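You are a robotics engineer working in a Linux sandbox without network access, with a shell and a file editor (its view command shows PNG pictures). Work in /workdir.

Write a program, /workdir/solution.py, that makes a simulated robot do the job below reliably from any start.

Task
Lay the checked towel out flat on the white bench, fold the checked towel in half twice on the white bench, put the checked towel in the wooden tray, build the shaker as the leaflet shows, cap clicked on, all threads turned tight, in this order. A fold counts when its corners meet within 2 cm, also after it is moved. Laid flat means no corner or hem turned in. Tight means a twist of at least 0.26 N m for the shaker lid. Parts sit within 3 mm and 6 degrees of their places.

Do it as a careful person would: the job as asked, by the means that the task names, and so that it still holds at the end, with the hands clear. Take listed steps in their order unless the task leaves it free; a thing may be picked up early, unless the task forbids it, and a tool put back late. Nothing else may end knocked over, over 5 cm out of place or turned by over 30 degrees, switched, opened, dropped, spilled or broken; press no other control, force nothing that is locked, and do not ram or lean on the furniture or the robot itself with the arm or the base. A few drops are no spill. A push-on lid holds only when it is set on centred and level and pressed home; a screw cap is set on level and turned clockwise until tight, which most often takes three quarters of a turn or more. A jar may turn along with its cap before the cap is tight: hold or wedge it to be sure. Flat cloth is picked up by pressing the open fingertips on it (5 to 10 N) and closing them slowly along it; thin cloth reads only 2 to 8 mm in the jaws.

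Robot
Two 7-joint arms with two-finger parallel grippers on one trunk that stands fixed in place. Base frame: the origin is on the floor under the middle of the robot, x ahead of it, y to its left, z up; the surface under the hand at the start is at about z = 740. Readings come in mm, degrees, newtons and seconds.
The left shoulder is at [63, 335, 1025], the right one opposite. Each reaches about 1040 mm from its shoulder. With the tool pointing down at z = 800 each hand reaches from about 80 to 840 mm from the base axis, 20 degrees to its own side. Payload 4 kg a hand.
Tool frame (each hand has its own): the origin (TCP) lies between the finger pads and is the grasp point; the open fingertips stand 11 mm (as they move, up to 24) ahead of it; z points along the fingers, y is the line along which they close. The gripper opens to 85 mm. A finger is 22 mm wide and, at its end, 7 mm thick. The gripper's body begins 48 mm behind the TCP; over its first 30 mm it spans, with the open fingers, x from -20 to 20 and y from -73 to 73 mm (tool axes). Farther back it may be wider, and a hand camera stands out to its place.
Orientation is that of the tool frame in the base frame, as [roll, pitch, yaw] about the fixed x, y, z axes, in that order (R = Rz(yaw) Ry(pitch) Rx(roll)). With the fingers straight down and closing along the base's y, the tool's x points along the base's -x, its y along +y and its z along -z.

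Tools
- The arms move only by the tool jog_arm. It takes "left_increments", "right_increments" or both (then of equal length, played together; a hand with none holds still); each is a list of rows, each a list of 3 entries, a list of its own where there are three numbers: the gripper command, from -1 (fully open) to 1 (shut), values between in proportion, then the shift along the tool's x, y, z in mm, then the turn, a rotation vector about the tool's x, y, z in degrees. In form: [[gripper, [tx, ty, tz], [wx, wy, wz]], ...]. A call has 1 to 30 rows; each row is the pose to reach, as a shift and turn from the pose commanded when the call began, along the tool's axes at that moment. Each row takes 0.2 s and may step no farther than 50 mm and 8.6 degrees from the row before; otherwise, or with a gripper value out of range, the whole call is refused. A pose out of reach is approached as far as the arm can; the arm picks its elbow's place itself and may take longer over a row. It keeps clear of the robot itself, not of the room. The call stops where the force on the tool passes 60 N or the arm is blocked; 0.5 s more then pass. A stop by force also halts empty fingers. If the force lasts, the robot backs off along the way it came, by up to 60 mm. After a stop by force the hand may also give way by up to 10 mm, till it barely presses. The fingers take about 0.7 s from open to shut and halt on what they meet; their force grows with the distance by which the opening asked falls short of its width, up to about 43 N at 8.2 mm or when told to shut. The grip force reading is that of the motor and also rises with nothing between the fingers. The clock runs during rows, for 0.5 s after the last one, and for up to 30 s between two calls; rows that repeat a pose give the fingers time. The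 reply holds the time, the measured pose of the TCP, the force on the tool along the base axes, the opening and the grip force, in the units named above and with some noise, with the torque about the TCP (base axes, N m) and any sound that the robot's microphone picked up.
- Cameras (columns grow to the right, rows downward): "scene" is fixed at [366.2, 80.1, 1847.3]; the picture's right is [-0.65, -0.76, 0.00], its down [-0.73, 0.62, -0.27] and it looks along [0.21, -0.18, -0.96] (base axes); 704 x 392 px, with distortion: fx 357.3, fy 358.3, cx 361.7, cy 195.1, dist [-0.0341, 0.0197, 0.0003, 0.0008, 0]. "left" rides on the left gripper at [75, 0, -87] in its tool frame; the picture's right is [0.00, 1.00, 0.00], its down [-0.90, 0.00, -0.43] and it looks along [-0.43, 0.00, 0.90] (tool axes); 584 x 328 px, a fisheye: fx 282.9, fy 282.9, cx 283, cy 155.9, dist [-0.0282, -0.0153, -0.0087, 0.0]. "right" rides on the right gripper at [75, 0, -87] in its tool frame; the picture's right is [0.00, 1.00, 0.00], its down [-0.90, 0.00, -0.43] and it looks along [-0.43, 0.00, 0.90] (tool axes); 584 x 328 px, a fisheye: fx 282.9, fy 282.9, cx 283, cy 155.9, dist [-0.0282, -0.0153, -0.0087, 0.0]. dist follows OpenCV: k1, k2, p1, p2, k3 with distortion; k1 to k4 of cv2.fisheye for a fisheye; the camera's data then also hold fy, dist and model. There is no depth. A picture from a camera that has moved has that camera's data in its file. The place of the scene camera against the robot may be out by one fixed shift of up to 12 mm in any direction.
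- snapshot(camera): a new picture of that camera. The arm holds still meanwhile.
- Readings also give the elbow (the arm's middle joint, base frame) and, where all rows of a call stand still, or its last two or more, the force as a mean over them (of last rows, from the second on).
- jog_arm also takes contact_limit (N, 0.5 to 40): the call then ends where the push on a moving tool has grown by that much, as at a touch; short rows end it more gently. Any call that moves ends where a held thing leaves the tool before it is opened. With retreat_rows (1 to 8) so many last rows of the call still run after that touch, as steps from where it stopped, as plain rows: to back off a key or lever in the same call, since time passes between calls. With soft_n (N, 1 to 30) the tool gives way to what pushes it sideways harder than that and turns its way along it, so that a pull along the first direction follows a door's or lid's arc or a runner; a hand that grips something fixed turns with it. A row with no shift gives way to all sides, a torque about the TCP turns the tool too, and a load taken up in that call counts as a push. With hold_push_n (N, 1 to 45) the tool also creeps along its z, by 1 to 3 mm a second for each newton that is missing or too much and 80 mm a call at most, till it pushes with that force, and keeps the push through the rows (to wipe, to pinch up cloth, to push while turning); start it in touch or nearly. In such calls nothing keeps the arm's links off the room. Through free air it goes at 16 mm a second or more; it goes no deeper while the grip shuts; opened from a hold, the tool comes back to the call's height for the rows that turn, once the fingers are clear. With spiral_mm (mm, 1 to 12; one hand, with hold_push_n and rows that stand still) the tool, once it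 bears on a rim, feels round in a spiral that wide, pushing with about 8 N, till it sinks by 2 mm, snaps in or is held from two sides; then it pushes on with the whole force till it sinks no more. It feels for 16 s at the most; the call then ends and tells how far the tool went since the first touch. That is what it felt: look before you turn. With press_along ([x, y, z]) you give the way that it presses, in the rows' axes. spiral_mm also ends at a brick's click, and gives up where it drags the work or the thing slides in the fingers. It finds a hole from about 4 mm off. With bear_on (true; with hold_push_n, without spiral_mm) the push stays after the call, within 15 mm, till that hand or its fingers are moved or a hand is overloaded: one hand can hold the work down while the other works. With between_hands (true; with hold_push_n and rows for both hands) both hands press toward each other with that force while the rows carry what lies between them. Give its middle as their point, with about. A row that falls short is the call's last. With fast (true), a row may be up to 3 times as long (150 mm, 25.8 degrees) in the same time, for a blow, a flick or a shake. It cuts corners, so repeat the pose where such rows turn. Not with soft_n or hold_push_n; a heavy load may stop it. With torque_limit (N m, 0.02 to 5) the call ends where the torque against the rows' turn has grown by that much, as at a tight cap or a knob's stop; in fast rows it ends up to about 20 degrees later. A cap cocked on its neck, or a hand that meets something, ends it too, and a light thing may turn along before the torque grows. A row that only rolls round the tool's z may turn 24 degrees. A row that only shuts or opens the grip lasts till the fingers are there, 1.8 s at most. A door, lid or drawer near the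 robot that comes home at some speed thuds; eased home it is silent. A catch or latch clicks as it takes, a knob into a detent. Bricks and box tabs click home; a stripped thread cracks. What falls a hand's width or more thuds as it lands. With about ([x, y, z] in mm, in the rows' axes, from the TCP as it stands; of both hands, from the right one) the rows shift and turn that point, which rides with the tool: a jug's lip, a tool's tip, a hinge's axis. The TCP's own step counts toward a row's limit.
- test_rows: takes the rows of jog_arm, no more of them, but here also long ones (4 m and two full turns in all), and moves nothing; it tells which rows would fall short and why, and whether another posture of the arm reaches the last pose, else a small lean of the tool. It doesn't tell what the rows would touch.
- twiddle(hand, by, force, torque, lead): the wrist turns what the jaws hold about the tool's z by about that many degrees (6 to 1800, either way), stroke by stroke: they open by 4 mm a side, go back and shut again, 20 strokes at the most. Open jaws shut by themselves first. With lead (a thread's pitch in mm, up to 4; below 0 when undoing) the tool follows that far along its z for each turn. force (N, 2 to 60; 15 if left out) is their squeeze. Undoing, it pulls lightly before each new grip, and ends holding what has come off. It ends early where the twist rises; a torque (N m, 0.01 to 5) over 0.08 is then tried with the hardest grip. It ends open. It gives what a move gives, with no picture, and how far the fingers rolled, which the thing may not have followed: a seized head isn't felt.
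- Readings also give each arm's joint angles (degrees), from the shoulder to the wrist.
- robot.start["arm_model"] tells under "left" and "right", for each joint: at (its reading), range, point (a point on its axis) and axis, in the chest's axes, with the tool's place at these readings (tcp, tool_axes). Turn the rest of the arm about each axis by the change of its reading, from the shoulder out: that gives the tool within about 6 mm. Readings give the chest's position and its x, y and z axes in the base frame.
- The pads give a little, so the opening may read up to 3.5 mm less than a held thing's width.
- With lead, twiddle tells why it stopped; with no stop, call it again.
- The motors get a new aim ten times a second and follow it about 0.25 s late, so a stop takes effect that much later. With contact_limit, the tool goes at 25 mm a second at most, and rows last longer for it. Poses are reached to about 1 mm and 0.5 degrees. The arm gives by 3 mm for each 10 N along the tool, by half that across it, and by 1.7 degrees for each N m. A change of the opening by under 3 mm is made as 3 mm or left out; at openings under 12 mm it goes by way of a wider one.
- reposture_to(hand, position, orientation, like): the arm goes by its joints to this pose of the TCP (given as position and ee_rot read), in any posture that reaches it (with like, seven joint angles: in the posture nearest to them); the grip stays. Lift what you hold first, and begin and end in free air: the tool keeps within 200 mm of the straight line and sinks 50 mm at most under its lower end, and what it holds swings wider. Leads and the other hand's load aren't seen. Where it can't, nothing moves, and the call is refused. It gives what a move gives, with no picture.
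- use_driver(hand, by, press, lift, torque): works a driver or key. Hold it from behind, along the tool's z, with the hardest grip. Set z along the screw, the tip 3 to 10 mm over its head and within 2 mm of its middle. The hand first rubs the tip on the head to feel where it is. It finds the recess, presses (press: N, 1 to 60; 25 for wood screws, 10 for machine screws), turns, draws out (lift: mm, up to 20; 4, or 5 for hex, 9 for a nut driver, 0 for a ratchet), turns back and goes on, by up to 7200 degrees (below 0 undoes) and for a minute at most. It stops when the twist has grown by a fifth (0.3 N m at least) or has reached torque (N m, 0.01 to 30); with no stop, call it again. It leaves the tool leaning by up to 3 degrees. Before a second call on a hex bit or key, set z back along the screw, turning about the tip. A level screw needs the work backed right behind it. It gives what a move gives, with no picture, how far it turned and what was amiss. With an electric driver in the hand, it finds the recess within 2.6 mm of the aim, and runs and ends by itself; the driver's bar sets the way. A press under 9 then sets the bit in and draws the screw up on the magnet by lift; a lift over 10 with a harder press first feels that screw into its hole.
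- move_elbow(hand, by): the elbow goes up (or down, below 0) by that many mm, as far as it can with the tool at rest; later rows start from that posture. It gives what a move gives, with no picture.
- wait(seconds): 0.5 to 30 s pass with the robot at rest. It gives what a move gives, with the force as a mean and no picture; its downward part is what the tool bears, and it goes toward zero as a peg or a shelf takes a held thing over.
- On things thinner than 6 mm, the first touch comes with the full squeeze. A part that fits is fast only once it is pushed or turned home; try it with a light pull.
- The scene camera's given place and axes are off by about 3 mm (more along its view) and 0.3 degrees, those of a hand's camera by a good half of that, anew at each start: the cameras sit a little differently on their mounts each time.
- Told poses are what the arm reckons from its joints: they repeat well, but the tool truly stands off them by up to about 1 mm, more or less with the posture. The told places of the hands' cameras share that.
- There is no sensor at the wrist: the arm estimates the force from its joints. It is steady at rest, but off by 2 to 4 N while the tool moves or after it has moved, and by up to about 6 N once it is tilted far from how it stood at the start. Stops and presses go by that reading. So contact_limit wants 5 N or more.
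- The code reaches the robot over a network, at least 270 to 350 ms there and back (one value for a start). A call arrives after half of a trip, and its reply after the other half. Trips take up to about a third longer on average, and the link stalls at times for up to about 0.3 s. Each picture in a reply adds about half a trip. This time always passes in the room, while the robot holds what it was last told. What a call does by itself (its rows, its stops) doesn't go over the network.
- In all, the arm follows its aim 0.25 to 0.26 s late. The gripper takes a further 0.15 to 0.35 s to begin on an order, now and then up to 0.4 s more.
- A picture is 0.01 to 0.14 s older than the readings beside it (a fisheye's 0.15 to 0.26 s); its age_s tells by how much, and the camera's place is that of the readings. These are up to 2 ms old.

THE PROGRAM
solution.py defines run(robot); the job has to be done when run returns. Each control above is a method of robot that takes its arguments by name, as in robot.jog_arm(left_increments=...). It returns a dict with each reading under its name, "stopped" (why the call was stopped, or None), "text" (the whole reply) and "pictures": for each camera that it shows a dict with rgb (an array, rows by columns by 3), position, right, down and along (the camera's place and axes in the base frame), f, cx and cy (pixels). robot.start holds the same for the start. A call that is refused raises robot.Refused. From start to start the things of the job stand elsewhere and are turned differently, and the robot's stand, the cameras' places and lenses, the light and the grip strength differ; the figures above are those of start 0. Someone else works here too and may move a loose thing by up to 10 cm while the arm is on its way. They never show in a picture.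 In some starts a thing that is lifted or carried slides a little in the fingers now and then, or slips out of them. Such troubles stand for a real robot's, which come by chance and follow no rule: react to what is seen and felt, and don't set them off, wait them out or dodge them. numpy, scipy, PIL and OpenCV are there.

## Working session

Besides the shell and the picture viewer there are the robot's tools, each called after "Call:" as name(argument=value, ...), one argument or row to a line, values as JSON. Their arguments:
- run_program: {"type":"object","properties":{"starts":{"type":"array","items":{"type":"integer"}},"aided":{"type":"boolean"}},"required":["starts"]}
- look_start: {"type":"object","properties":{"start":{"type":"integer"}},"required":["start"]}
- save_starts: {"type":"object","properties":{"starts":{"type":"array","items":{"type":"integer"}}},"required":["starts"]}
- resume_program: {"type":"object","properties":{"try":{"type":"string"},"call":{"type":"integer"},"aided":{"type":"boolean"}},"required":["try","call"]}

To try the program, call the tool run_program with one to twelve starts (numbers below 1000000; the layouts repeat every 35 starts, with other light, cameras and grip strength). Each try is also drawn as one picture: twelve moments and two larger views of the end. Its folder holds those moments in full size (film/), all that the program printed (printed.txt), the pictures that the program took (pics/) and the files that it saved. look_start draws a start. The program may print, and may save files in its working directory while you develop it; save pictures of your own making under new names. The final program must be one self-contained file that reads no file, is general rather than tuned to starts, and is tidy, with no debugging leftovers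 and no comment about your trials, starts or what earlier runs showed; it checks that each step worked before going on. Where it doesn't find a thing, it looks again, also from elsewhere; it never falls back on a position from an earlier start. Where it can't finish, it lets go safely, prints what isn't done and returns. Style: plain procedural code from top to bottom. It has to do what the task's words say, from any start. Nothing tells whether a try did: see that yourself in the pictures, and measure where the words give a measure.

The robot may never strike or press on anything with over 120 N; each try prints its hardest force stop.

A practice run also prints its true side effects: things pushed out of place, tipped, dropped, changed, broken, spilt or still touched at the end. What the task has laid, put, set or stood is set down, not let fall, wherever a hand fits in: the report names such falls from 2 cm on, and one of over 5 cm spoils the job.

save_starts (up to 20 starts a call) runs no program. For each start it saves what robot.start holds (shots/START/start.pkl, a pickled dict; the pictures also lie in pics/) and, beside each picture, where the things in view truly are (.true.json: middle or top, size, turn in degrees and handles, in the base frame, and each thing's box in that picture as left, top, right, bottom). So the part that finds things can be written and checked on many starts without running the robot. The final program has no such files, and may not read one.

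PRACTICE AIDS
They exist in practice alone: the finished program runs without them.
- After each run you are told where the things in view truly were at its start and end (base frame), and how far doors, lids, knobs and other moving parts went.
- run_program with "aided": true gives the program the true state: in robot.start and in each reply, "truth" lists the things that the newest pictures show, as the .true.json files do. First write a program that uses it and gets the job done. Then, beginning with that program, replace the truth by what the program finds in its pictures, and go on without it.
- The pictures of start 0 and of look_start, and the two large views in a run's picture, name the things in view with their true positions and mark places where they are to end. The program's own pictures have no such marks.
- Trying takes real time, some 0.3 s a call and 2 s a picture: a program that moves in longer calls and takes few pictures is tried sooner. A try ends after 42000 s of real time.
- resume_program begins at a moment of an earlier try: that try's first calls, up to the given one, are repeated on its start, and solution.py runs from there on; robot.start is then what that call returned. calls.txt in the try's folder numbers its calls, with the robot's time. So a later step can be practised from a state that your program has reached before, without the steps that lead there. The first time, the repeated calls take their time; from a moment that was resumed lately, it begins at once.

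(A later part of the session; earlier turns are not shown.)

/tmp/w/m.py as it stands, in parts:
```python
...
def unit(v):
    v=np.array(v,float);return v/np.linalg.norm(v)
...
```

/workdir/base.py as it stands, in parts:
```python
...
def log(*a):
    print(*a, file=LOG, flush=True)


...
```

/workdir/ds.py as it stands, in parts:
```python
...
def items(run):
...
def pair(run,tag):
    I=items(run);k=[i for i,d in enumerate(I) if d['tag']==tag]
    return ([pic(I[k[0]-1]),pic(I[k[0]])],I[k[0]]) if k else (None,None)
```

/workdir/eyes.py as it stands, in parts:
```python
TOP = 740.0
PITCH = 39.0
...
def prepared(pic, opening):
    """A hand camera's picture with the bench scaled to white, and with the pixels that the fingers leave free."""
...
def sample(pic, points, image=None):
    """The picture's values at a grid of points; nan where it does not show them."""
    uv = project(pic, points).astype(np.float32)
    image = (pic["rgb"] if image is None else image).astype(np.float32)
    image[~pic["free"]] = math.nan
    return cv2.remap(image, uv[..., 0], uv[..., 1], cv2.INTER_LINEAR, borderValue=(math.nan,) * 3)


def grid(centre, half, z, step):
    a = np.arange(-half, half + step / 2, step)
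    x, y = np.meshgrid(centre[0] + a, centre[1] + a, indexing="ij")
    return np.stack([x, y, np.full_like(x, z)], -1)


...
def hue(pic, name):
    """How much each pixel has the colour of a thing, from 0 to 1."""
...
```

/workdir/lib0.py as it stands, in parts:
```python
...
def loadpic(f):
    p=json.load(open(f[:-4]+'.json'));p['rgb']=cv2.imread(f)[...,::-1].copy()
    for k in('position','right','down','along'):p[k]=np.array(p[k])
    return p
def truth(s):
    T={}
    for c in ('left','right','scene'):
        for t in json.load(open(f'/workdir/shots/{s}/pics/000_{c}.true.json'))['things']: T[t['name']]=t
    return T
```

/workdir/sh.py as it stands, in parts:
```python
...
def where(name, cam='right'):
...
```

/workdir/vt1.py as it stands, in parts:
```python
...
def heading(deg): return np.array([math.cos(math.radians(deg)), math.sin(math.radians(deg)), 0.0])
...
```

View /tmp/m.png

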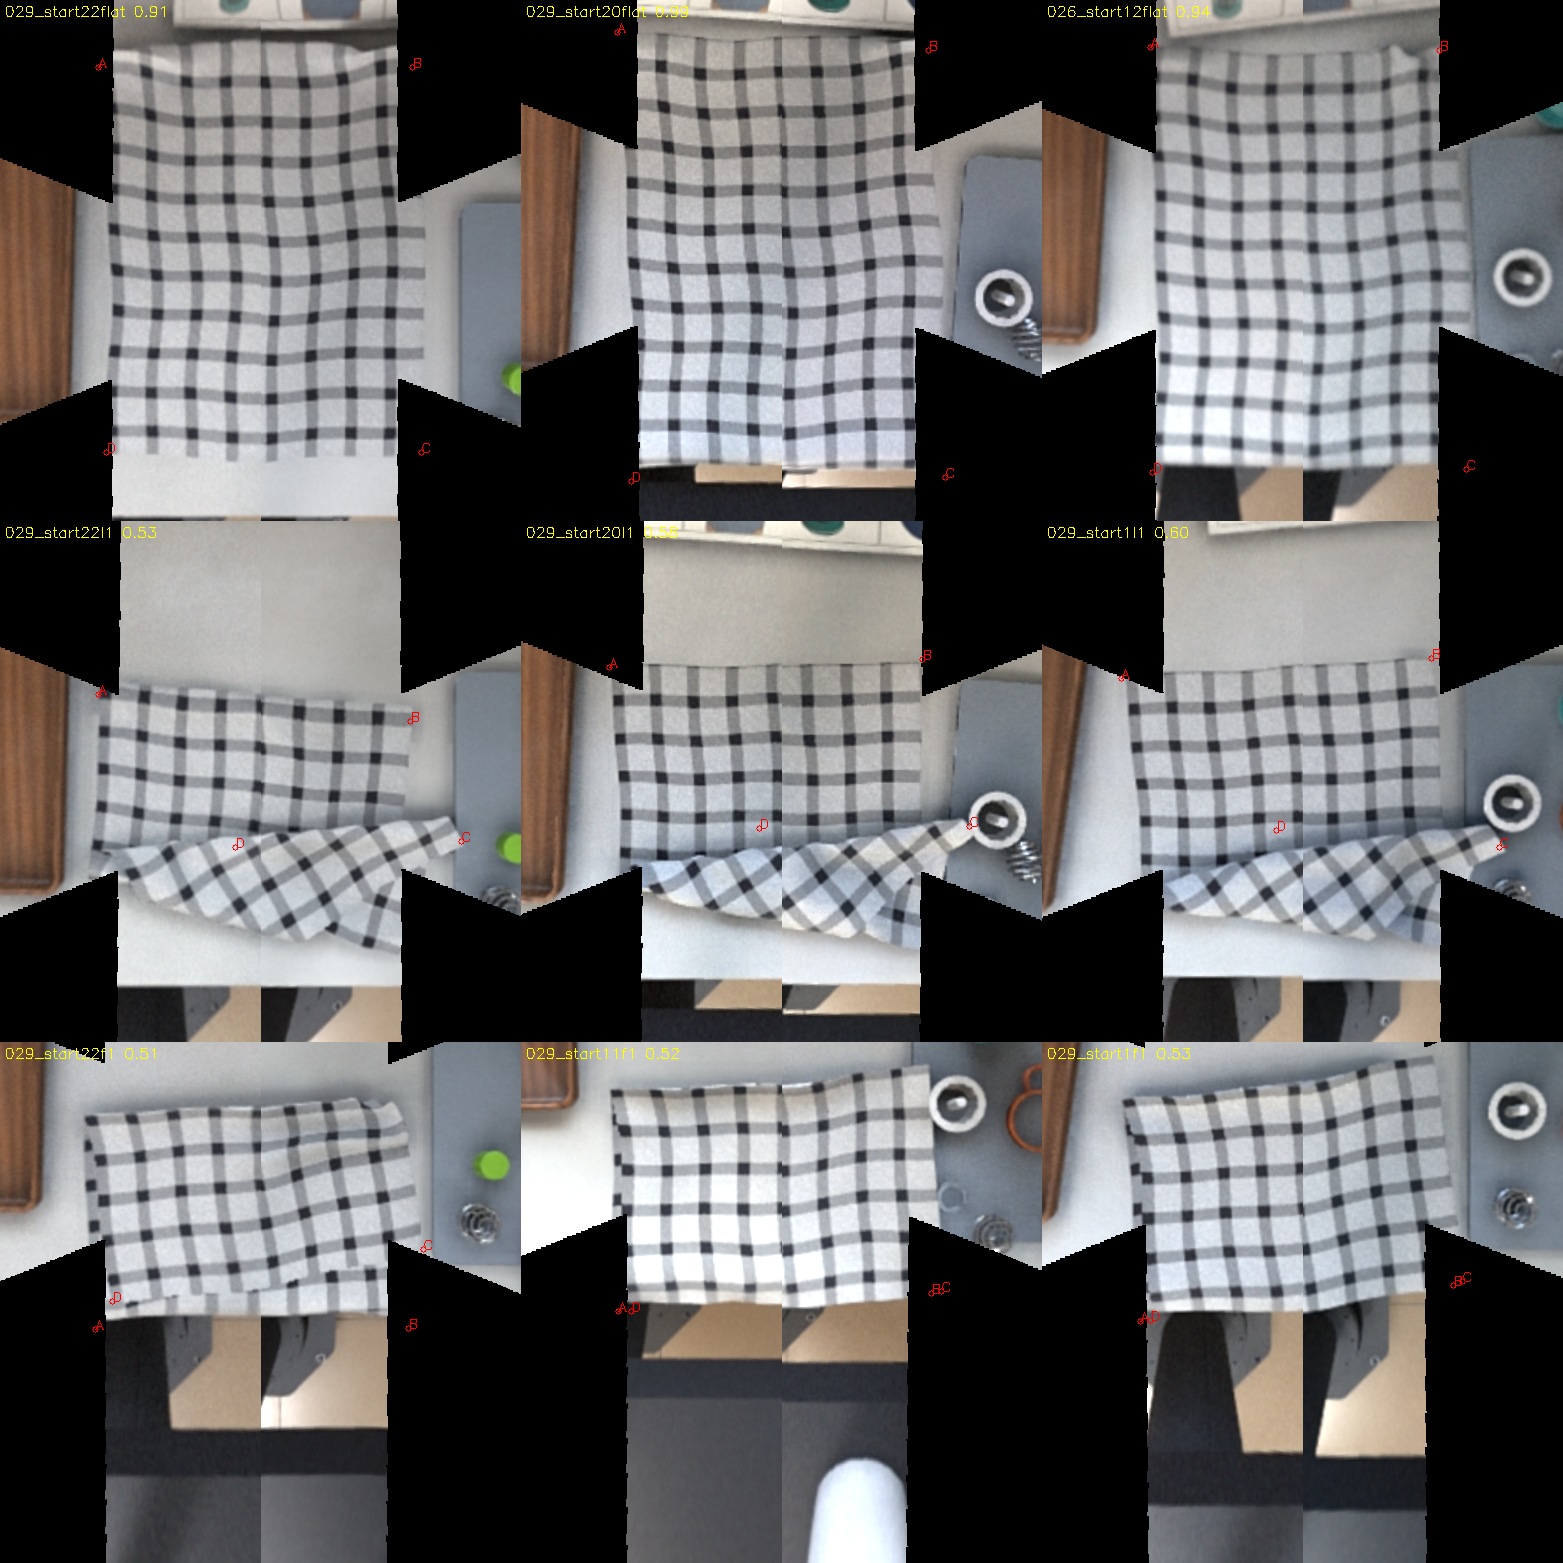

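```bash
cd /workdir && cat > eyes2.py <<'E'


def dark_checks(pic, z):
    """Where the dark squares of the towel's pattern lie."""
    points = grid(np.array(pic["position"]) + 60 * np.array(pic["along"]), 330, z, 2.0)
    grey = sample(pic, points).mean(-1)
    seen = np.isfinite(grey)
    grey = cv2.GaussianBlur(np.where(seen, grey, 0.9), (0, 0), 1.3)
    lows = (grey <= cv2.erode(grey, np.ones((9, 9)))) & (cv2.erode(np.uint8(seen), np.ones((7, 7))) > 0)
    lows[:12] = lows[-12:] = lows[:, :12] = lows[:, -12:] = False
    turn = np.arange(24) * math.pi / 12
    found = []
    for i, j in np.argwhere(lows):
        ring = grey[np.round(i + 8 * np.cos(turn)).astype(int), np.round(j + 8 * np.sin(turn)).astype(int)]
        if grey[i, j] < 0.52 * np.median(ring) and np.percentile(ring, 20) > 1.45 * grey[i, j]:
            weight = np.maximum(0.6 * grey[i, j] + 0.4 * np.percentile(ring, 20) - grey[i - 4:i + 5, j - 4:j + 5], 0)
            found.append(np.tensordot(weight, points[i - 4:i + 5, j - 4:j + 5, :2]) / weight.sum())
    return found


def lattice(pics, z):
    """The largest patch of dark squares in rows and columns: {(row, column): place}, rows counted away from the robot, columns to the left."""
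    dots = []
    for pic in pics:
        for p in dark_checks(pic, z):
            twin = [k for k, q in enumerate(dots) if np.linalg.norm(p - q) < 14]
            if twin:
                dots[twin[0]] = (dots[twin[0]] + p) / 2
            else:
                dots.append(p)
    dots = np.array(dots).reshape(-1, 2)
    best, tried = {}, set()
    for seed in range(len(dots)):
        d = dots - dots[seed]
        d = d[abs(np.linalg.norm(d, axis=1) - PITCH) < 5]
        if seed in tried or len(d) != 4:
            continue
        axes = np.array([d[d[:, 0].argmax()], d[d[:, 1].argmax()]])
        if abs(np.linalg.det(axes)) < 0.85 * PITCH ** 2 or axes[0, 0] < 0.85 * PITCH:
            continue
        cells, used, todo = {(0, 0): dots[seed]}, {seed}, [(0, 0)]
        for i, j in todo:
            for step in ((1, 0), (-1, 0), (0, 1), (0, -1)):
                cell = (i + step[0], j + step[1])
                miss = np.linalg.norm(dots - cells[i, j] - step @ axes, axis=1)
                k = miss.argmin()
                if cell not in cells and k not in used and miss[k] < 11:
                    cells[cell] = dots[k]
                    used.add(k)
                    todo.append(cell)
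        tried |= used
        best = max(best, cells, key=len)
    if len(best) < 12:
        return {}
    index = np.array(list(best))
    far = max(i for i in index[:, 0] if (index[:, 0] == i).sum() >= 4)
    right = min(j for j in index[:, 1] if (index[:, 1] == j).sum() >= 3)
    return {(far - i, j - right): p for (i, j), p in best.items() if i <= far and 0 <= j - right < 8}


def check_at(cells, row, column):
    """The place of a square, reckoned from the nearest ones seen, and the towel's two directions there."""
    index, places = np.array(list(cells), float), np.array(list(cells.values()))
    away = abs(index - [row, column]) @ [1, 1.5]
    weight = 1 / (1 + away[:, None] ** 2 / 9)
    axes = np.linalg.lstsq(np.c_[index, np.ones(len(index))] * weight, places * weight, rcond=None)[0][:2]
    k = away.argmin()
    return places[k] + ([row, column] - index[k]) @ axes, -unit(axes[0]), unit(axes[1])


def towel_outline(pics, centre, half):
    """Points of the bench that the towel covers."""
    points = grid(centre, half, TOP + 3, 2.0)
    dots = np.array([p for pic in pics for p in dark_checks(pic, TOP + 3)]).reshape(-1, 2)
    apart = np.linalg.norm(dots[:, None] - dots, axis=-1)
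    dots = dots[(abs(apart - PITCH) < 6).sum(1) >= 2]
    cover = np.zeros(points.shape[:2], np.uint8)
    for i, j in np.int32((dots - points[0, 0, :2]) / 2):
        cv2.circle(cover, (j, i), 15, 1, -1)
    count, labels, stats, _ = cv2.connectedComponentsWithStats(cover)
    if count < 2 or stats[1:, 4].max() < 5000:
        return None
    return points[labels == 1 + stats[1:, 4].argmax()][:, :2]


def line_strength(pics, origin, turn, xs, ys):
    """For lines across the bench at these distances from origin: the share of each that shows an edge."""
    x, y = np.meshgrid(xs, ys, indexing="ij")
    points = np.r_[origin, TOP] + x[..., None] * heading(turn) + y[..., None] * heading(turn + 90)
    shares = []
    for pic in pics:
        shade = cv2.GaussianBlur(np.log(sample(pic, points) + 0.1), (3, 5), 0)
        step = abs(np.gradient(shade, axis=0)).max(-1) / (xs[1] - xs[0])
        seen = np.isfinite(step)
        shares.append((np.where(seen, np.tanh(step / 0.03), 0).sum(1), seen.sum(1)))
    return sum(s[0] for s in shares) / np.maximum(sum(s[1] for s in shares), len(ys) / 2)


def front_edge(pics, y, near, far):
    """The x of the bench's front edge, between near and far: the last clear edge that runs right across."""
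    found = []
    for pic in pics:
        xs = np.arange(near, far, 1.0)
        share = line_strength([pic], (0, y), 0, xs, np.arange(-130, 131, 3.0))
        if share.max() > 0.6:
            k = np.flatnonzero(share > 0.85 * share.max())[-1]
            weight = np.maximum(share - 0.7 * share.max(), 0) * (abs(xs - xs[k]) < 9)
            found.append(weight @ xs / weight.sum())
    return np.mean(found) if found and np.ptp(found) < 12 else None


def leaflet_foot(pics, y, near, far):
    """The first long edge behind the work: a function that gives its x at any y."""
    xs = np.arange(near, far, 2.0)
    turns = np.arange(-24, 25, 1.5)
    share = np.array([line_strength(pics, (0, y) + heading(0)[:2] * near, a, xs - near, np.arange(-150, 151, 5.0)) for a in turns])
    if share.max() < 0.55:
        return lambda at: far + 0 * at
    best = share.max(1).argmax()
    x = xs[np.flatnonzero(share[best] > 0.5 * share.max())[0]]
    a = math.radians(turns[best])
    return lambda at: near + (x - near) / math.cos(a) - math.tan(a) * (at - y)


def tray_pose(pics, centre, edge):
    """The middle of the tray and the heading of its long side."""
    points = grid(centre, 360, TOP + 20, 4.0)
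    likes = np.array([sample(pic, points, hue(pic, "tray")) for pic in pics])
    seen = np.isfinite(likes) & (points[..., 0] > edge + 15)
    like = np.where(seen, 2 * likes - 1, 0).sum(0) / np.maximum(seen.sum(0), 1)
    plate = grid((0, 0), 200, 0, 4.0)
    best = (0,)
    for turn in np.arange(-45, 45, 1.5):
        out = np.maximum(abs(plate @ heading(turn)) - 145, abs(plate @ heading(turn + 90)) - 110)
        kernel = np.clip(-out / 2, -1, 1) * (out < 16) * np.where(out < -16, 0.3, 1)
        score = cv2.filter2D(np.float32(like), -1, np.float32(kernel / abs(kernel).sum()), borderType=cv2.BORDER_CONSTANT)
        i, j = np.unravel_index(score.argmax(), score.shape)
        best = max(best, (score[i, j], turn, i, j))
    return (points[best[2:]][:2], best[1], best[0]) if best[0] > 0.3 else None
E
cat >> vt1.py <<'E'
E
sed -i "s/exec(open('eyes.py').read());balanced=prepared/unit=lambda v:np.array(v,float)\/np.linalg.norm(v)\nexec(open('eyes.py').read());exec(open('eyes2.py').read());balanced=prepared/" vt1.py
cat > vt3.py <<'E'
from vt1 import *
import time,warnings;warnings.simplefilter('ignore')
def P(run,tag):
    ps,d=pair(run,tag)
    if ps is None: return None,None
    ps=[prepared(p,85) for p in ps]
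    for p in ps: p['free']=p['free']|(np.indices(p['free'].shape)[0]<215)&(abs(np.indices(p['free'].shape)[1]-p['cx'])<265)
    return ps,d
if __name__=='__main__':
  for run in sorted(glob.glob('runs/02[69]_start*')):
    s=int(run.split('start')[-1]);T=truth(s);o=np.array(T['white bench']['top'][:2]);edge=o[0]-350
    print(run[5:],end=' ')
    ps,d=P(run,'start');t0=time.time()
    O=towel_outline(ps,o+[-130,-325],330);A=d['T'][0][:2]
    print('out',np.round(O.mean(0)-A),np.round([O[:,0].min()-A[0],O[:,0].max()-A[0],O[:,1].min()-A[1],O[:,1].max()-A[1]]),end=' ')
    e=front_edge(ps,o[1]-325,O[:,0].min()-150,O[:,0].min()+25);print('edge',e and round(e-edge,1),end=' ')
    ps,d=P(run,'l1')
    e=front_edge(ps,o[1]-325,edge-60,edge+25);print(e and round(e-edge,1),end=' ')
    f=leaflet_foot(ps,o[1]-315,edge+385,edge+560);m=re.search(r'>> foot (\S+)',open(run+'/log.txt').read())
    print('foot %.0f'%(min(f(o[1]-315+156),f(o[1]-315-156))-o[0]-float(m[1])),end=' ')
    t=tray_pose(ps,o+[-100,0],edge);tt=T['linen tray'];print('tray',t and (np.round(t[0]-tt['top'][:2]),round(t[1]-tt['yaw']-90),round(float(t[2]),2)),'%.1fs'%(time.time()-t0))
E
python vt3.py
```

```text
026_start0 out [ 203. -153.] [   5.  421. -362.   22.] edge 1.2 0.7 foot -12 tray None 0.3s
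026_start1 out [ 200. -147.] [   5.  399. -334.   18.] edge 2.5 2.6 foot -8 tray None 0.3s
026_start11 out [ 199. -145.] [   5.  395. -334.   24.] edge 2.4 2.5 foot -7 tray None 0.3s
026_start12 out [ 206. -154.] [   5.  419. -364.   20.] edge 0.4 0.1 foot -10 tray None 0.3s
026_start14 out [ 199. -150.] [  -1.  397. -358.   18.] edge -1.1 -1.2 foot -8 tray None 0.3s
026_start17 out [ 196. -148.] [   1.  395. -334.   16.] edge -1.1 -1.5 foot -17 tray None 0.3s
026_start2 out [ 200. -152.] [   5.  395. -334.   18.] edge 2.1 2.0 foot -13 tray None 0.3s
026_start20 out [ 199. -148.] [   3.  395. -332.   22.] edge 0.4 0.5 foot -11 tray None 0.3s
026_start24 out [ 205. -156.] [   5.  419. -360.   20.] edge 2.7 2.1 foot -17 tray None 0.3s
026_start27 out [ 198. -148.] [   3.  397. -336.   22.] edge 1.1 0.7 foot -8 tray None 0.3s
026_start7 out [ 198. -146.] [   1.  401. -334.   20.] edge 0.2 0.2 foot -7 tray None 0.3s
026_start9 out [ 197. -148.] [   5.  397. -340.   20.] edge 1.2 1.0 foot -12 tray None 0.3s
029_start0 out [ 199. -148.] [   5.  397. -330.   22.] edge 1.0 1.0 foot -14 tray None 0.3s
029_start1 out [ 206. -155.] [   5.  399. -334.   16.] edge 2.9 2.6 foot -8 tray None 0.3s
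029_start11 out [ 199. -145.] [   5.  395. -334.   24.] edge 2.3 2.2 foot -7 tray None 0.3s
029_start12 out [ 199. -147.] [   5.  397. -334.   18.] edge 0.3 -0.2 foot -6 tray None 0.3s
029_start14 out [ 201. -153.] [  -1.  397. -360.   18.] edge -1.1 -1.0 foot -6 tray None 0.3s
029_start16 out [ 198. -150.] [   3.  395. -334.   20.] edge 0.0 0.1 foot -11 tray (array([ 1., -3.]), 0, 0.34) 0.3s
029_start17 out [ 196. -148.] [   1.  395. -334.   16.] edge -1.1 -1.0 foot -15 tray None 0.3s
029_start20 out [ 198. -146.] [   3.  395. -330.   22.] edge 0.3 0.2 foot -11 tray None 0.3s
029_start22 out [ 205. -151.] [   3.  399. -333.   21.] edge -1.0 -0.8 foot -12 tray None 0.3s
029_start24 out [ 200. -151.] [   5.  397. -334.   18.] edge 2.6 2.0 foot -15 tray None 0.3s
029_start27 out [ 199. -150.] [   5.  397. -336.   20.] edge 1.4 0.8 foot -8 tray None 0.3s
029_start9 out [ 197. -148.] [   3.  397. -340.   18.] edge 1.2 1.0 foot -12 tray None 0.3s
```

```bash
cd /workdir && cat > vt4.py <<'E'
from vt3 import *
out=[]
for s in range(35):
    T=truth(s);o=np.array(T['white bench']['top'][:2]);edge=o[0]-350;tt=T['linen tray']
    ps=[prepared(loadpic(f'shots/{s}/pics/000_{c}.png'),85) for c in('left','right')]
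    O=towel_outline(ps,np.array([550,-100]),450);A=np.array(T['checked towel']['own_corners'][0][:2])
    t=tray_pose(ps,o+[-100,0],edge)
    print(s,O is not None and np.round(O.mean(0)-A-[200,-150]),'tray',t and (np.round(t[0]-tt['top'][:2]),round(t[1]-tt['yaw']-90),round(float(t[2]),2)),end=' | ' if s%2==0 else '\n')
print()
for run in sorted(glob.glob('runs/029_start*')):
    s=int(run.split('start')[-1]);T=truth(s);o=np.array(T['white bench']['top'][:2]);edge=o[0]-350;tt=T['linen tray']
    I=[d for d in items(run) if d['tag']=='f2']
    if not I: continue
    t=tray_pose([prepared(pic(I[0]),60)],np.array(tt['top'][:2]),edge)
    print(s,t and (np.round(t[0]-tt['top'][:2]),round(t[1]-tt['yaw']-90),round(float(t[2]),2)))
E
python vt4.py
```

```text
0 [-8.  5.] tray (array([-4., -1.]), 2, 0.65) | 1 [-47.  15.] tray (array([-1., -5.]), 0, 0.68)
2 [-49.  42.] tray (array([-8., -4.]), 0, 0.73) | 3 [-29.  17.] tray (array([0., 0.]), 0, 0.73)
4 [-0. -0.] tray (array([ 0., -2.]), 1, 0.74) | 5 [-70.  53.] tray (array([ 2., -5.]), 2, 0.62)
6 [-34.  20.] tray (array([-6.,  1.]), 0, 0.57) | 7 [10. -4.] tray (array([-4., -2.]), 0, 0.65)
8 [-59.  32.] tray (array([-8., -3.]), -2, 0.46) | 9 [11. -3.] tray (array([ 3., -1.]), 1, 0.88)
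10 [ 28. -26.] tray (array([-2.,  0.]), 1, 0.82) | 11 [-5.  8.] tray (array([3., 0.]), 1, 0.63)
12 [-11.  14.] tray (array([-1., -6.]), 1, 0.66) | 13 [-7. 19.] tray (array([-1., -2.]), 0, 0.67)
14 [-18.  18.] tray (array([-4.,  0.]), 0, 0.84) | 15 [-17.  15.] tray (array([-6., -1.]), 0, 0.75)
16 [-14.   9.] tray (array([-3., -3.]), 0, 0.81) | 17 [ 14. -12.] tray (array([-1., -1.]), 0, 0.76)
18 [-39.  29.] tray (array([-2.,  2.]), 0, 0.56) | 19 [-4. 18.] tray (array([-1.,  0.]), 0, 0.61)
20 [ 26. -17.] tray (array([ 3., -1.]), 0, 0.76) | 21 [-26.  26.] tray (array([-4., -1.]), 0, 0.7)
22 [-29.  21.] tray (array([-3., -4.]), 0, 0.68) | 23 [-18.  22.] tray (array([-6.,  1.]), 1, 0.54)
24 [13. -6.] tray (array([ 2., -4.]), 2, 0.86) | 25 [-36.  43.] tray (array([-1., -1.]), -2, 0.7)
26 [-26.  13.] tray (array([-3., -5.]), 0, 0.56) | 27 [-43.  30.] tray (array([-7.,  0.]), 1, 0.45)
28 [-12.  10.] tray (array([-2., -2.]), 1, 0.67) | 29 [-47.  35.] tray (array([-4., -5.]), 0, 0.79)
30 [10. -5.] tray (array([-2., -1.]), -1, 0.7) | 31 [-12.  10.] tray (array([ 0., -2.]), 1, 0.76)
32 [-45.  28.] tray (array([-5., -3.]), 2, 0.66) | 33 [-55.  41.] tray (array([-4., -2.]), 0, 0.63)
34 [-49.  31.] tray (array([-5.,  1.]), 0, 0.51) | 
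0 None
1 None
11 None
12 None
14 None
16 (array([  24., -108.]), 13, 0.41)
17 None
20 None
22 None
24 None
27 None
9 None
```

```bash
cd /workdir && cat >> eyes2.py <<'E'


def hem_reach(pics, cells, row, way):
    """How far the stripes run on beyond the outer row of squares, column by column."""
    reach = []
    for column in range(8):
        p, u, w = check_at(cells, row, column)
        points = np.array([[np.r_[p + way * u * k + w * s, TOP + 3] for s in range(-16, 17, 2)] for k in range(10, 46, 2)])
        pic = max(pics, key=lambda q: (np.isfinite(sample(q, points)).sum(), -np.linalg.norm(q["position"][:2] - p)))
        grey = sample(pic, points).mean(-1)
        sides = grey[:, -3:].mean(1) if column < 7 else grey[:, :3].mean(1)
        stripe = grey[:, 5:12].min(1) < 0.8 * np.minimum(sides, grey[:, :3].mean(1))
        reach.append(8 + 2 * np.argmin(np.r_[stripe, False]))
    return np.array(reach)
E
cat > vt5.py <<'E'
from vt3 import *
for run in sorted(glob.glob('runs/02[345689]_start*')):
    s=int(run.split('start')[-1]);T=truth(s);o=np.array(T['white bench']['top'][:2]);edge=o[0]-350
    ps,d=P(run,'l1')
    if ps is None: continue
    L=lattice(ps,743);A,B=d['T'][:2,:2];a,u,w=check_at(L,0,7);b,u2,w2=check_at(L,0,0)
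    t=run[5:].replace('start','')+' l1 %d '%len(L)+str(np.round(np.r_[a+34*u+5*w-A,b+34*u2-32*w2-B]).astype(int))+' '+''.join('%d'%min(9,v//4) for v in hem_reach(ps,L,0,1))
    ps,d=P(run,'flat')
    if ps is not None:
        L=lattice(ps,742);A,B,C,D=d['T'][:,:2]
        rows=''.join(str(sum(k[0]==i for k in L)) for i in range(12))
        t+=' | %.2f '%d['open']+rows+' '+''.join('%d'%min(9,v//4) for v in hem_reach(ps,L,0,1))+' %d %d'%((check_at(L,5,7)[0]-(A+D)/2)[0],(check_at(L,5,0)[0]-(B+C)/2)[0])+' z %d %d'%(d['T'][0,2]-740,d['T'][1,2]-740)
    print(t)
E
python vt5.py
```

```text
023_0 l1 39 [ 3 -1  0 -1] 88898998 | 1.00 888888888880 67899277 0 -2 z 1 1
023_1 l1 39 [ 3 -4  2 -1] 88888988 | 0.98 888888888800 68888987 -1 -7 z 1 3
023_11 l1 33 [ 4 10  0  4] 88888999 | 1.00 888888888880 88888269 6 -5 z 30 1
023_12 l1 37 [ 0 -3  1  0] 88888988 | 0.95 888888888800 59888877 -20 -11 z 1 2
023_16 l1 34 [-2 -3 -4 -1] 88824888 | 1.00 888888888810 68898977 -5 -6 z 1 1
023_2 l1 41 [ 1 -5  0 -1] 88898988 | 1.00 888888888780 57888276 -3 0 z 2 1
023_20 l1 40 [ 2 -2 -1  3] 88888998 | 0.97 888888887820 78888247 -4 -9 z 6 3
023_24 l1 38 [ 0 -3 -1  2] 88888999 | 1.00 888888887830 58888977 -2 2 z 12 1
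023_27 l1 41 [-1 -2 -1  2] 88988998 | 1.00 888888888880 68888877 -3 5 z 1 1
023_5 l1 35 [ 3  1 -2 -1] 77799998 | 1.00 888888888880 67779996 0 -8 z 10 2
023_7 l1 36 [ 1 -3  3 -2] 99966888 | 1.00 888888888880 68998778 -2 1 z 1 9
023_9 l1 36 [  0 -40   0 -39] 28898899 | 0.99 488888888880 22222229 30 31 z 1 1
024_0 l1 37 [ 3 -1  1 -1] 88898998 | 1.00 888888888880 77879287 0 -3 z 4 7
024_1 l1 39 [ 3 -4  3  0] 88888998 | 1.00 888888888820 56888968 -5 0 z 1 1
024_11 l1 40 [ 4  9 -2  5] 88898989 | 1.00 888888888880 78888849 3 -5 z 20 1
024_12 l1 37 [ 1 -2 -1  0] 88888886 | 0.97 888888888800 68888985 -15 -11 z 6 1
024_17 l1 37 [-2 -4 -1 -1] 88888888 | 1.00 888888888880 58888855 -3 -1 z 6 1
024_2 l1 38 [ 1 -4 -2  1] 88888998 | 1.00 888888888780 57889976 0 3 z 9 1
024_20 l1 41 [ 1 -3  0  4] 88888988 | 0.98 888888888800 78888247 -6 -8 z 5 1
024_24 l1 36 [ 1 -2  1  0] 88988999 | 0.99 888888888850 58988987 -1 3 z 1 1
024_27 l1 39 [-1 -2 -1  2] 89988888 | 1.00 888888888880 68988877 -3 3 z 1 1
024_5 l1 37 [ 3  2 -2  1] 77799998 | 1.00 778777777770 25777999 -9 -3 z 1 3
024_7 l1 37 [ 1 -2  0  0] 89968988 | 1.00 888888888880 22988867 0 2 z 4 8
024_9 l1 40 [ 0 -3 -2 -1] 88888988 | 0.97 888888888800 78888967 -10 -13 z 4 1
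025_0 l1 35 [25 -3 -4 -2] 86222444 | 0.96 888888888870 22324334 5 0 z 8 7
025_1 l1 40 [ 3 -4  2 -2] 88898998 | 0.99 888888888820 57888987 -2 -2 z 1 7
025_11 l1 35 [ 5 10 -2  4] 88888996 | 1.00 788888888880 78885229 5 -3 z 18 2
025_12 l1 38 [ 1 -2 -2  0] 88888988 | 0.98 788888888800 58888987 -18 -11 z 1 1
025_14 l1 36 [ 18  -3  -3 -21] 22222333 | 1.00 888888888870 42987533 6 8 z 3 1
025_17 l1 37 [-2 -4 -2  0] 88988988 | 1.00 888888888880 79888767 -4 -1 z 1 1
025_2 l1 33 [39 -4 -2 -3] 78822333 | 0.96 578788888860 57723222 26 0 z 1 1
025_20 l1 40 [ 2 -2  0  3] 88888998 | 1.00 888888888810 48888978 -6 -4 z 1 7
025_24 l1 36 [ 0 -3  1  1] 88888989 | 0.99 888888888800 68888778 -4 -2 z 5 1
025_27 l1 38 [-2 -2 -1  2] 88888988 | 1.00 888888888780 88988877 -4 -4 z 1 1
025_7 l1 41 [ 1 -3  1 -2] 89955898 | 1.00 888888888880 69998967 -3 0 z 1 1
025_9 l1 35 [ 0 -3  2 -2] 88888998 | 0.98 888888888800 67888987 -12 0 z 1 1
026_0 l1 34 [ 2 -2 -2 -1] 88329998 | 1.00 888888888880 45879286 0 1 z 11 11
026_1 l1 39 [ 3 -5  1  0] 88888988 | 1.00 888888888800 68888287 -2 -1 z 1 2
026_11 l1 41 [ 5  8 -2  5] 88898999 | 1.00 888888888880 88888239 3 -5 z 19 1
026_12 l1 35 [ 0 -2 -1  0] 88875998 | 0.94 888888888800 47888877 -16 -14 z 1 9
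026_14 l1 38 [ 0 -4  3 -2] 99988998 | 1.00 888888888880 48998877 -4 7 z 1 1
026_17 l1 38 [-3 -4 -2  0] 88988888 | 1.00 888888888881 78888987 -5 -4 z 4 2
026_2 l1 36 [ 1 -5 -1  1] 88888998 | 1.00 887888888780 56888987 -1 -2 z 1 1
026_20 l1 38 [ 2 -2  0  3] 88888998 | 0.99 888888888810 68888857 -6 -6 z 1 1
026_24 l1 41 [ 0 -3  0  0] 88988999 | 0.99 888888887830 78888534 5 -2 z 1 1
026_27 l1 40 [-1 -2  0  1] 88988988 | 1.00 888888888880 68888877 -3 -1 z 1 9
026_7 l1 39 [15  1 -2  0] 89962234 | 0.97 888888888780 23762222 15 7 z 1 29
026_9 l1 38 [ 0 -3  1 -2] 88888998 | 0.98 787777778700 27888899 -14 -5 z 5 1
028_0 l1 37 [ 3 -2 -2  2] 88888998 | 1.00 888888888781 77878287 2 -4 z 5 1
028_1 l1 40 [ 4 -4  3 -1] 88888998 | 0.99 888888888810 58889267 -2 -2 z 1 1
028_11 l1 42 [5 6 0 5] 88888999 | 1.00 788888888880 78988256 2 -3 z 10 1
028_12 l1 36 [ 1 -2 -1 -1] 88869998 | 0.96 788888888800 78888987 -22 -12 z 1 1
028_14 l1 37 [ 0 -2 -1 -4] 87622998 | 1.00 888888888880 67888268 -2 -1 z 8 8
028_16 l1 36 [-1 -1 -1 -1] 88888998 | 1.00 878888888830 47888987 -2 0 z 4 3
028_17 l1 38 [-3 -4  0 -1] 88888888 | 1.00 888888888880 68988986 -3 -2 z 7 1
028_20 l1 38 [ 1 -2 -1  2] 88888998 | 1.00 888888888810 78888987 -5 -8 z 4 1
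028_22 l1 35 [ 20   0  -2 -30] 22222344 | 0.99 888888888870 26952432 2 10 z 1 1
028_24 l1 38 [ 0 -3  3  0] 88888889 | 1.00 888888888840 68888987 -4 2 z 1 1
028_27 l1 38 [-2 -2  0  0] 89988888 | 1.00 888888888880 68988877 -3 -1 z 1 6
028_9 l1 40 [ 0 -4 -1 -2] 88888998 | 0.97 888888888800 68888887 -14 -5 z 1 1
029_0 l1 39 [ 3 -2 -1  2] 88889998 | 1.00 888888888781 56888276 0 8 z 7 1
029_1 l1 41 [ 3 -5  2 -3] 88888987 | 0.96 888888887700 88899987 -2 -14 z 1 13
029_11 l1 38 [ 5  9  3 -1] 88888999 | 1.00 888888888880 68885249 9 -3 z 1 5
029_12 l1 38 [ 1 -3 -1  0] 88988998 | 0.95 888888888800 28888986 -21 -17 z 1 22
029_14 l1 42 [ 0 -4  0 -2] 89988998 | 1.00 888888888780 58888277 -3 0 z 1 2
029_16 l1 38 [-1 -2 -1  1] 88888989 | 0.99 888888888800 48888877 -5 -4 z 1 4
029_17 l1 37 [-2 -4  0 -1] 88988898 | 1.00 888888888782 58888975 -4 5 z 12 1
029_20 l1 40 [ 1 -2 -2  4] 88888988 | 0.99 888888888810 37888988 -6 3 z 1 1
029_22 l1 33 [37 -3 36 -1] 33223333 | 0.91 888888888800 32999924 -9 -11 z 1 1
029_24 l1 40 [ 0 -3  0  1] 88888998 | 1.00 878888887850 58888987 -1 1 z 7 1
029_27 l1 36 [-1 -2  0  1] 88988888 | 1.00 888888888880 68988866 -4 0 z 1 1
029_9 l1 38 [ 0 -3  0 -2] 88988988 | 0.98 787777778700 28898898 -21 -5 z 1 5
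```

```bash
cd /workdir && python - <<'E'
s=open('eyes2.py').read()
s=s.replace('''    far = max(i for i in index[:, 0] if (index[:, 0] == i).sum() >= 4)
    right = min(j for j in index[:, 1] if (index[:, 1] == j).sum() >= 3)
''','''    right = max(range(index[:, 1].min(), index[:, 1].max()), key=lambda j: ((index[:, 1] >= j) & (index[:, 1] < j + 8)).sum() + 2 * (index[:, 1] == j).sum())
    far = max((i for i in index[:, 0] if (index[:, 0] == i).sum() >= 5), default=index[:, 0].max())
''')
open('eyes2.py','w').write(s)
E
python vt5.py | awk '/_9 |24_5/'
cat > vt6.py <<'E'
from vt3 import *
for run in sorted(glob.glob('runs/02[4689]_start*')):
    s=int(run.split('start')[-1]);T=truth(s);o=np.array(T['white bench']['top'][:2]);edge=o[0]-350
    ps,d=P(run,'f1')
    if ps is None: continue
    L=lattice(ps,746);A,B,C,D=d['T'][:,:2]
    a,u,w=check_at(L,5,7);b,u2,w2=check_at(L,5,0)
    print(run[5:].replace('start',''),''.join(str(sum(k[0]==i for k in L)) for i in range(7)),''.join(str(sum(k[1]==i for k in L)) for i in range(8)),np.round(np.r_[a-22*u+5*w-D,b-22*u2-32*w2-C]).astype(int),end='  |  ' if hash(run)%2 else '\n')
E
python vt6.py
```

```text
023_9 l1 38 [ 0 -3 -3  0] 88988998 | 0.99 888888888800 88988987 -10 -8 z 1 1
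024_5 l1 37 [ 3  2 -2  1] 77799998 | 1.00 888888888880 57779999 0 -5 z 1 3
024_9 l1 40 [ 0 -3 -2 -1] 88888988 | 0.97 888888888800 78888967 -10 -13 z 4 1
025_9 l1 35 [ 0 -3  2 -2] 88888998 | 0.98 888888888800 67888987 -12 0 z 1 1
026_9 l1 38 [ 0 -3  1 -2] 88888998 | 0.98 888888888800 78888986 -8 -8 z 5 1
028_9 l1 40 [ 0 -4 -1 -2] 88888998 | 0.97 888888888800 68888887 -14 -5 z 1 1
029_9 l1 38 [ 0 -3  0 -2] 88988988 | 0.98 888888888800 88988987 -17 -8 z 1 5
024_0 8888800 55555555 [ 4  9 -7  1]  |  024_1 8888810 55556555 [-2  0 -5 -2]
024_11 8888810 55555556 [  5  20 -11   2]
024_12 8888810 55555556 [-2 10 -6 -2]  |  024_17 8888720 55556654 [ -7  -3 -11  -2]
024_2 8888800 55555555 [ 0  1 -4 -3]
024_20 8888710 55556554 [  1   4 -11   3]
024_24 8888800 55555555 [ 1  2 -5  0]
024_27 8888810 55556555 [-1  4 -4 -1]  |  024_5 7888831 56755555 [-3  4 -9  1]  |  024_7 8888810 55555556 [ -5  10 -10  -2]  |  024_9 8888800 55555555 [-3  1 -9 -3]
026_0 8888800 55555555 [-2  5 -2  1]  |  026_1 8888810 55556555 [ 0  2 -4 -1]
026_11 8888810 55555556 [  2  19 -10   3]  |  026_12 8888810 55555556 [-1 13 -5 -1]
026_14 8888800 55555555 [-5  2 -7 -3]
026_17 8888720 55556654 [ -7  -2 -10  -2]
026_2 8888800 55555555 [ 2  4 -6 -1]
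026_20 8888710 55556554 [-2  2 -9  2]
026_24 8888800 55555555 [-4  1 -6 -1]  |  026_27 8888810 55556555 [ -3   2 -10  -2]  |  026_7 8888810 55555556 [ -2  13 -10  -3]
026_9 8888800 55555555 [ 0  4 -7 -2]  |  028_0 8888870 66666665 [ 0  5 -3  3]
028_1 8888881 76666666 [  5  -3   2 -12]  |  028_11 8888870 66666665 [ 2  5 -3  2]  |  028_12 8888871 66766665 [ 1  1 -1  1]
028_14 8888870 66666665 [ 1  5 -1 -1]
028_16 8888870 66666665 [ 6  8 -9  1]  |  028_17 8888872 66666775 [-2  2  1 -5]
028_20 8888870 66666665 [ 0  6 -2  3]  |  028_22 8888880 66666666 [-1  0 -1  0]  |  028_24 8888870 66666665 [ 1 -1  1  1]
028_27 8888871 66766665 [ 2  3  3 -5]
028_9 5888870 55566665 [-3  1 -2 -5]  |  029_0 8888860 66666655 [-2  3  1  3]
029_1 8888871 66766665 [7 4 1 2]  |  029_11 8888870 66666665 [ 7 12 -1  2]  |  029_12 8888870 66666665 [-2  1 -1  1]
029_14 8888830 66655555 [-6  2  0 -2]  |  029_16 8888830 66655555 [1 6 0 1]
029_17 8888870 66666665 [-4  1  0  1]
029_20 8888870 66666665 [ 0  3 -2  4]
029_22 7888800 45555555 [-38  -5 -39  -4]  |  029_24 8888870 66666665 [1 0 2 1]  |  029_27 8888871 66766665 [-1  0  1 -1]
029_9 8888870 66666665 [-4  1  1 -1]
```

```bash
cd /workdir && for s in 8 18 21; do grep -n ">>\|SEAT\|GOT\|contact\|twist" runs/027_start$s/log.txt | sed 's/\[[^]]*\] \[[^]]*\] F/F/' | cut -c1-260 | tail -32; echo; done | head -90; tail -5 runs/027_start18/printed.txt
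```

```text
22:   >> alpha 93 lean -3 az 11.0
38:   >> alpha 58 lean 32 az 0.0
71:   GOT wire mixing ball 37.5 [-0.7        -1.5         1.12175517] [-0.7 -0.6  1.6]
75:    >> heard: thud
82:   GOT strainer 9.2 [ 0.4       -0.6        1.5087726] [ 0.8 -2.   2.9]
86:   SEAT strainer 869.7087726049
95:   GOT carry ring 59.9 [-0.4        0.6       -0.1660082] [ 0.1 -0.8 -0.4]
99:   SEAT carry ring 864.1339918004126
108:   GOT shaker lid 60.8 [-0.3        0.9       -0.0660082] [-1.1 -0.6  2.3]
116:   GOT shaker lid 58.8 [-0.1        0.2        1.2339918] [0.6 0.3 0. ]
120:   SEAT shaker lid 883.1339918004126
122:107 t 276.4 w1633 r F [-0.1, -1.4, -0.4] M [0.3, -0.04, -0.06] gap 73.1 0.0 q [25, 41, 3, 73, -2, 65, -27] el [315, -219, 1340] the twist at the wrist rose to the torque asked for
123:107 t 276.4 w1633 l F [-0.5, 0.4, 0.6] M [0.18, 0.05, 0.02] gap 56.8 30.3 q [12, 61, -10, 89, -88, 46, -35] el [422, 256, 1227] the twist at the wrist rose to the torque asked for
124:    >> fingers rolled: 713.0
125:    >> strokes: 7
133:   GOT spout cap 26.9 [-0.1        -0.5        -0.03580424] [-0.1 -0.5  0.7]
141:   GOT spout cap 26.9 [ 0.5         0.1        -0.33580424] [2.  0.5 1.2]
145:   SEAT spout cap 896.7641957619102
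147:    >> the right tool went since the first touch: [-1.1, -5.6, 0.7]
148:   SEAT spout cap 897.3641957619101

39:   GOT wire mixing ball 37.4 [ 0.6        -0.7         0.02175517] [-0.9  0.1  1.4]
43:    >> heard: thud
50:   GOT strainer 9.4 [ 0.2        0.2       -0.5912274] [-1.2  0.6  1.8]
54:   SEAT strainer 867.8087726048999
63:   GOT carry ring 60.1 [ 1.05301401 -0.02824144  0.6339918 ] [-0.7  0.6  0. ]
67:   SEAT carry ring 864.9339918004125
76:   GOT shaker lid 62.3 [-0.7       -0.8        0.0339918] [-1.2  0.4  1.5]
84:   GOT shaker lid 59.0 [1.1       0.        2.1339918] [-0.5 -0.4  2.8]
88:   SEAT shaker lid 894.0339918004125
90:    >> the right tool went since the first touch: [0.8, 0.2, -9.6]
91:   SEAT shaker lid 884.0339918004125
93:78 t 227.7 w1406 r F [-0.1, 1.0, 0.1] M [-0.19, -0.01, 0.12] gap 73.4 0.1 q [28, 44, 1, 68, 0, 68, -34] el [320, -197, 1328] the twist at the wrist rose to the torque asked for
94:78 t 227.7 w1406 l F [-1.0, 3.2, 0.9] M [-0.47, 0.08, 0.57] gap 57.2 30.5 q [7, 61, -9, 92, -85, 49, -33] el [424, 289, 1232] the twist at the wrist rose to the torque asked for
95:    >> fingers rolled: 703.0
96:    >> strokes: 7
104:   GOT spout cap 26.6 [ 0.         -1.6        -0.43580424] [-0.9  0.1  0.3]
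112:   GOT spout cap 26.6 [0.6        0.7        0.76419576] [-1.2  0.5  0. ]
116:   SEAT spout cap 898.1641957619102
118:    >> the right tool went since the first touch: [0.9, 5.7, 0.4]
119:   SEAT spout cap 898.5641957619101

9:   >> weak [(4.8, 3.7)]
41:   GOT wire mixing ball 37.5 [-0.6        -0.7         0.42175517] [-0.7  1.1  0.7]
45:    >> heard: thud
52:   GOT strainer 9.3 [ 0.5       -0.7        0.5087726] [-1.   1.3  0.4]
56:   SEAT strainer 868.3087726048999
66:   GOT carry ring 60.0 [ 0.30653541 -0.21850128  0.9339918 ] [0.8 1.1 1.6]
70:   SEAT carry ring 880.2339918004126
72:    >> the right tool went since the first touch: [1.8, -3.0, -14.6]
73:   SEAT carry ring 865.4339918004125
75:   SEAT carry ring 865.1339918004126
86:   GOT shaker lid 59.7 [-1.4        0.1        0.7339918] [ 0.1  1.  -0.3]
94:   GOT shaker lid 59.7 [-0.2        0.1       -0.3660082] [-0.7  1.  -0.8]
98:   SEAT shaker lid 891.2339918004126
100:    >> the right tool went since the first touch: [0.8, -1.6, -9.4]
101:   SEAT shaker lid 881.9339918004125
103:82 t 254.4 w1824 r F [-0.1, 1.3, -1.9] M [-0.21, 0.05, 0.13] gap 73.5 0.2 q [18, 39, 0, 79, 0, 62, -22] el [312, -253, 1353] the twist at the wrist rose to the torque asked for
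104:82 t 254.4 w1824 l F [1.5, -1.3, 1.7] M [0.46, 0.11, -0.06] gap 56.1 29.0 q [18, 63, -8, 85, -92, 45, -37] el [417, 217, 1217] the twist at the wrist rose to the torque asked for
105:    >> fingers rolled: 723.0
106:    >> strokes: 7
114:   GOT spout cap 26.7 [ 0.         -2.1         0.96419576] [-0.5  0.1  2.5]
122:   GOT spout cap 26.7 [ 0.1         0.         -0.13580424] [0.2 1.4 0.8]
126:   SEAT spout cap 897.0641957619101
128:    >> the right tool went since the first touch: [4.7, -1.1, 0.3]
129:   SEAT spout cap 897.4641957619101
```

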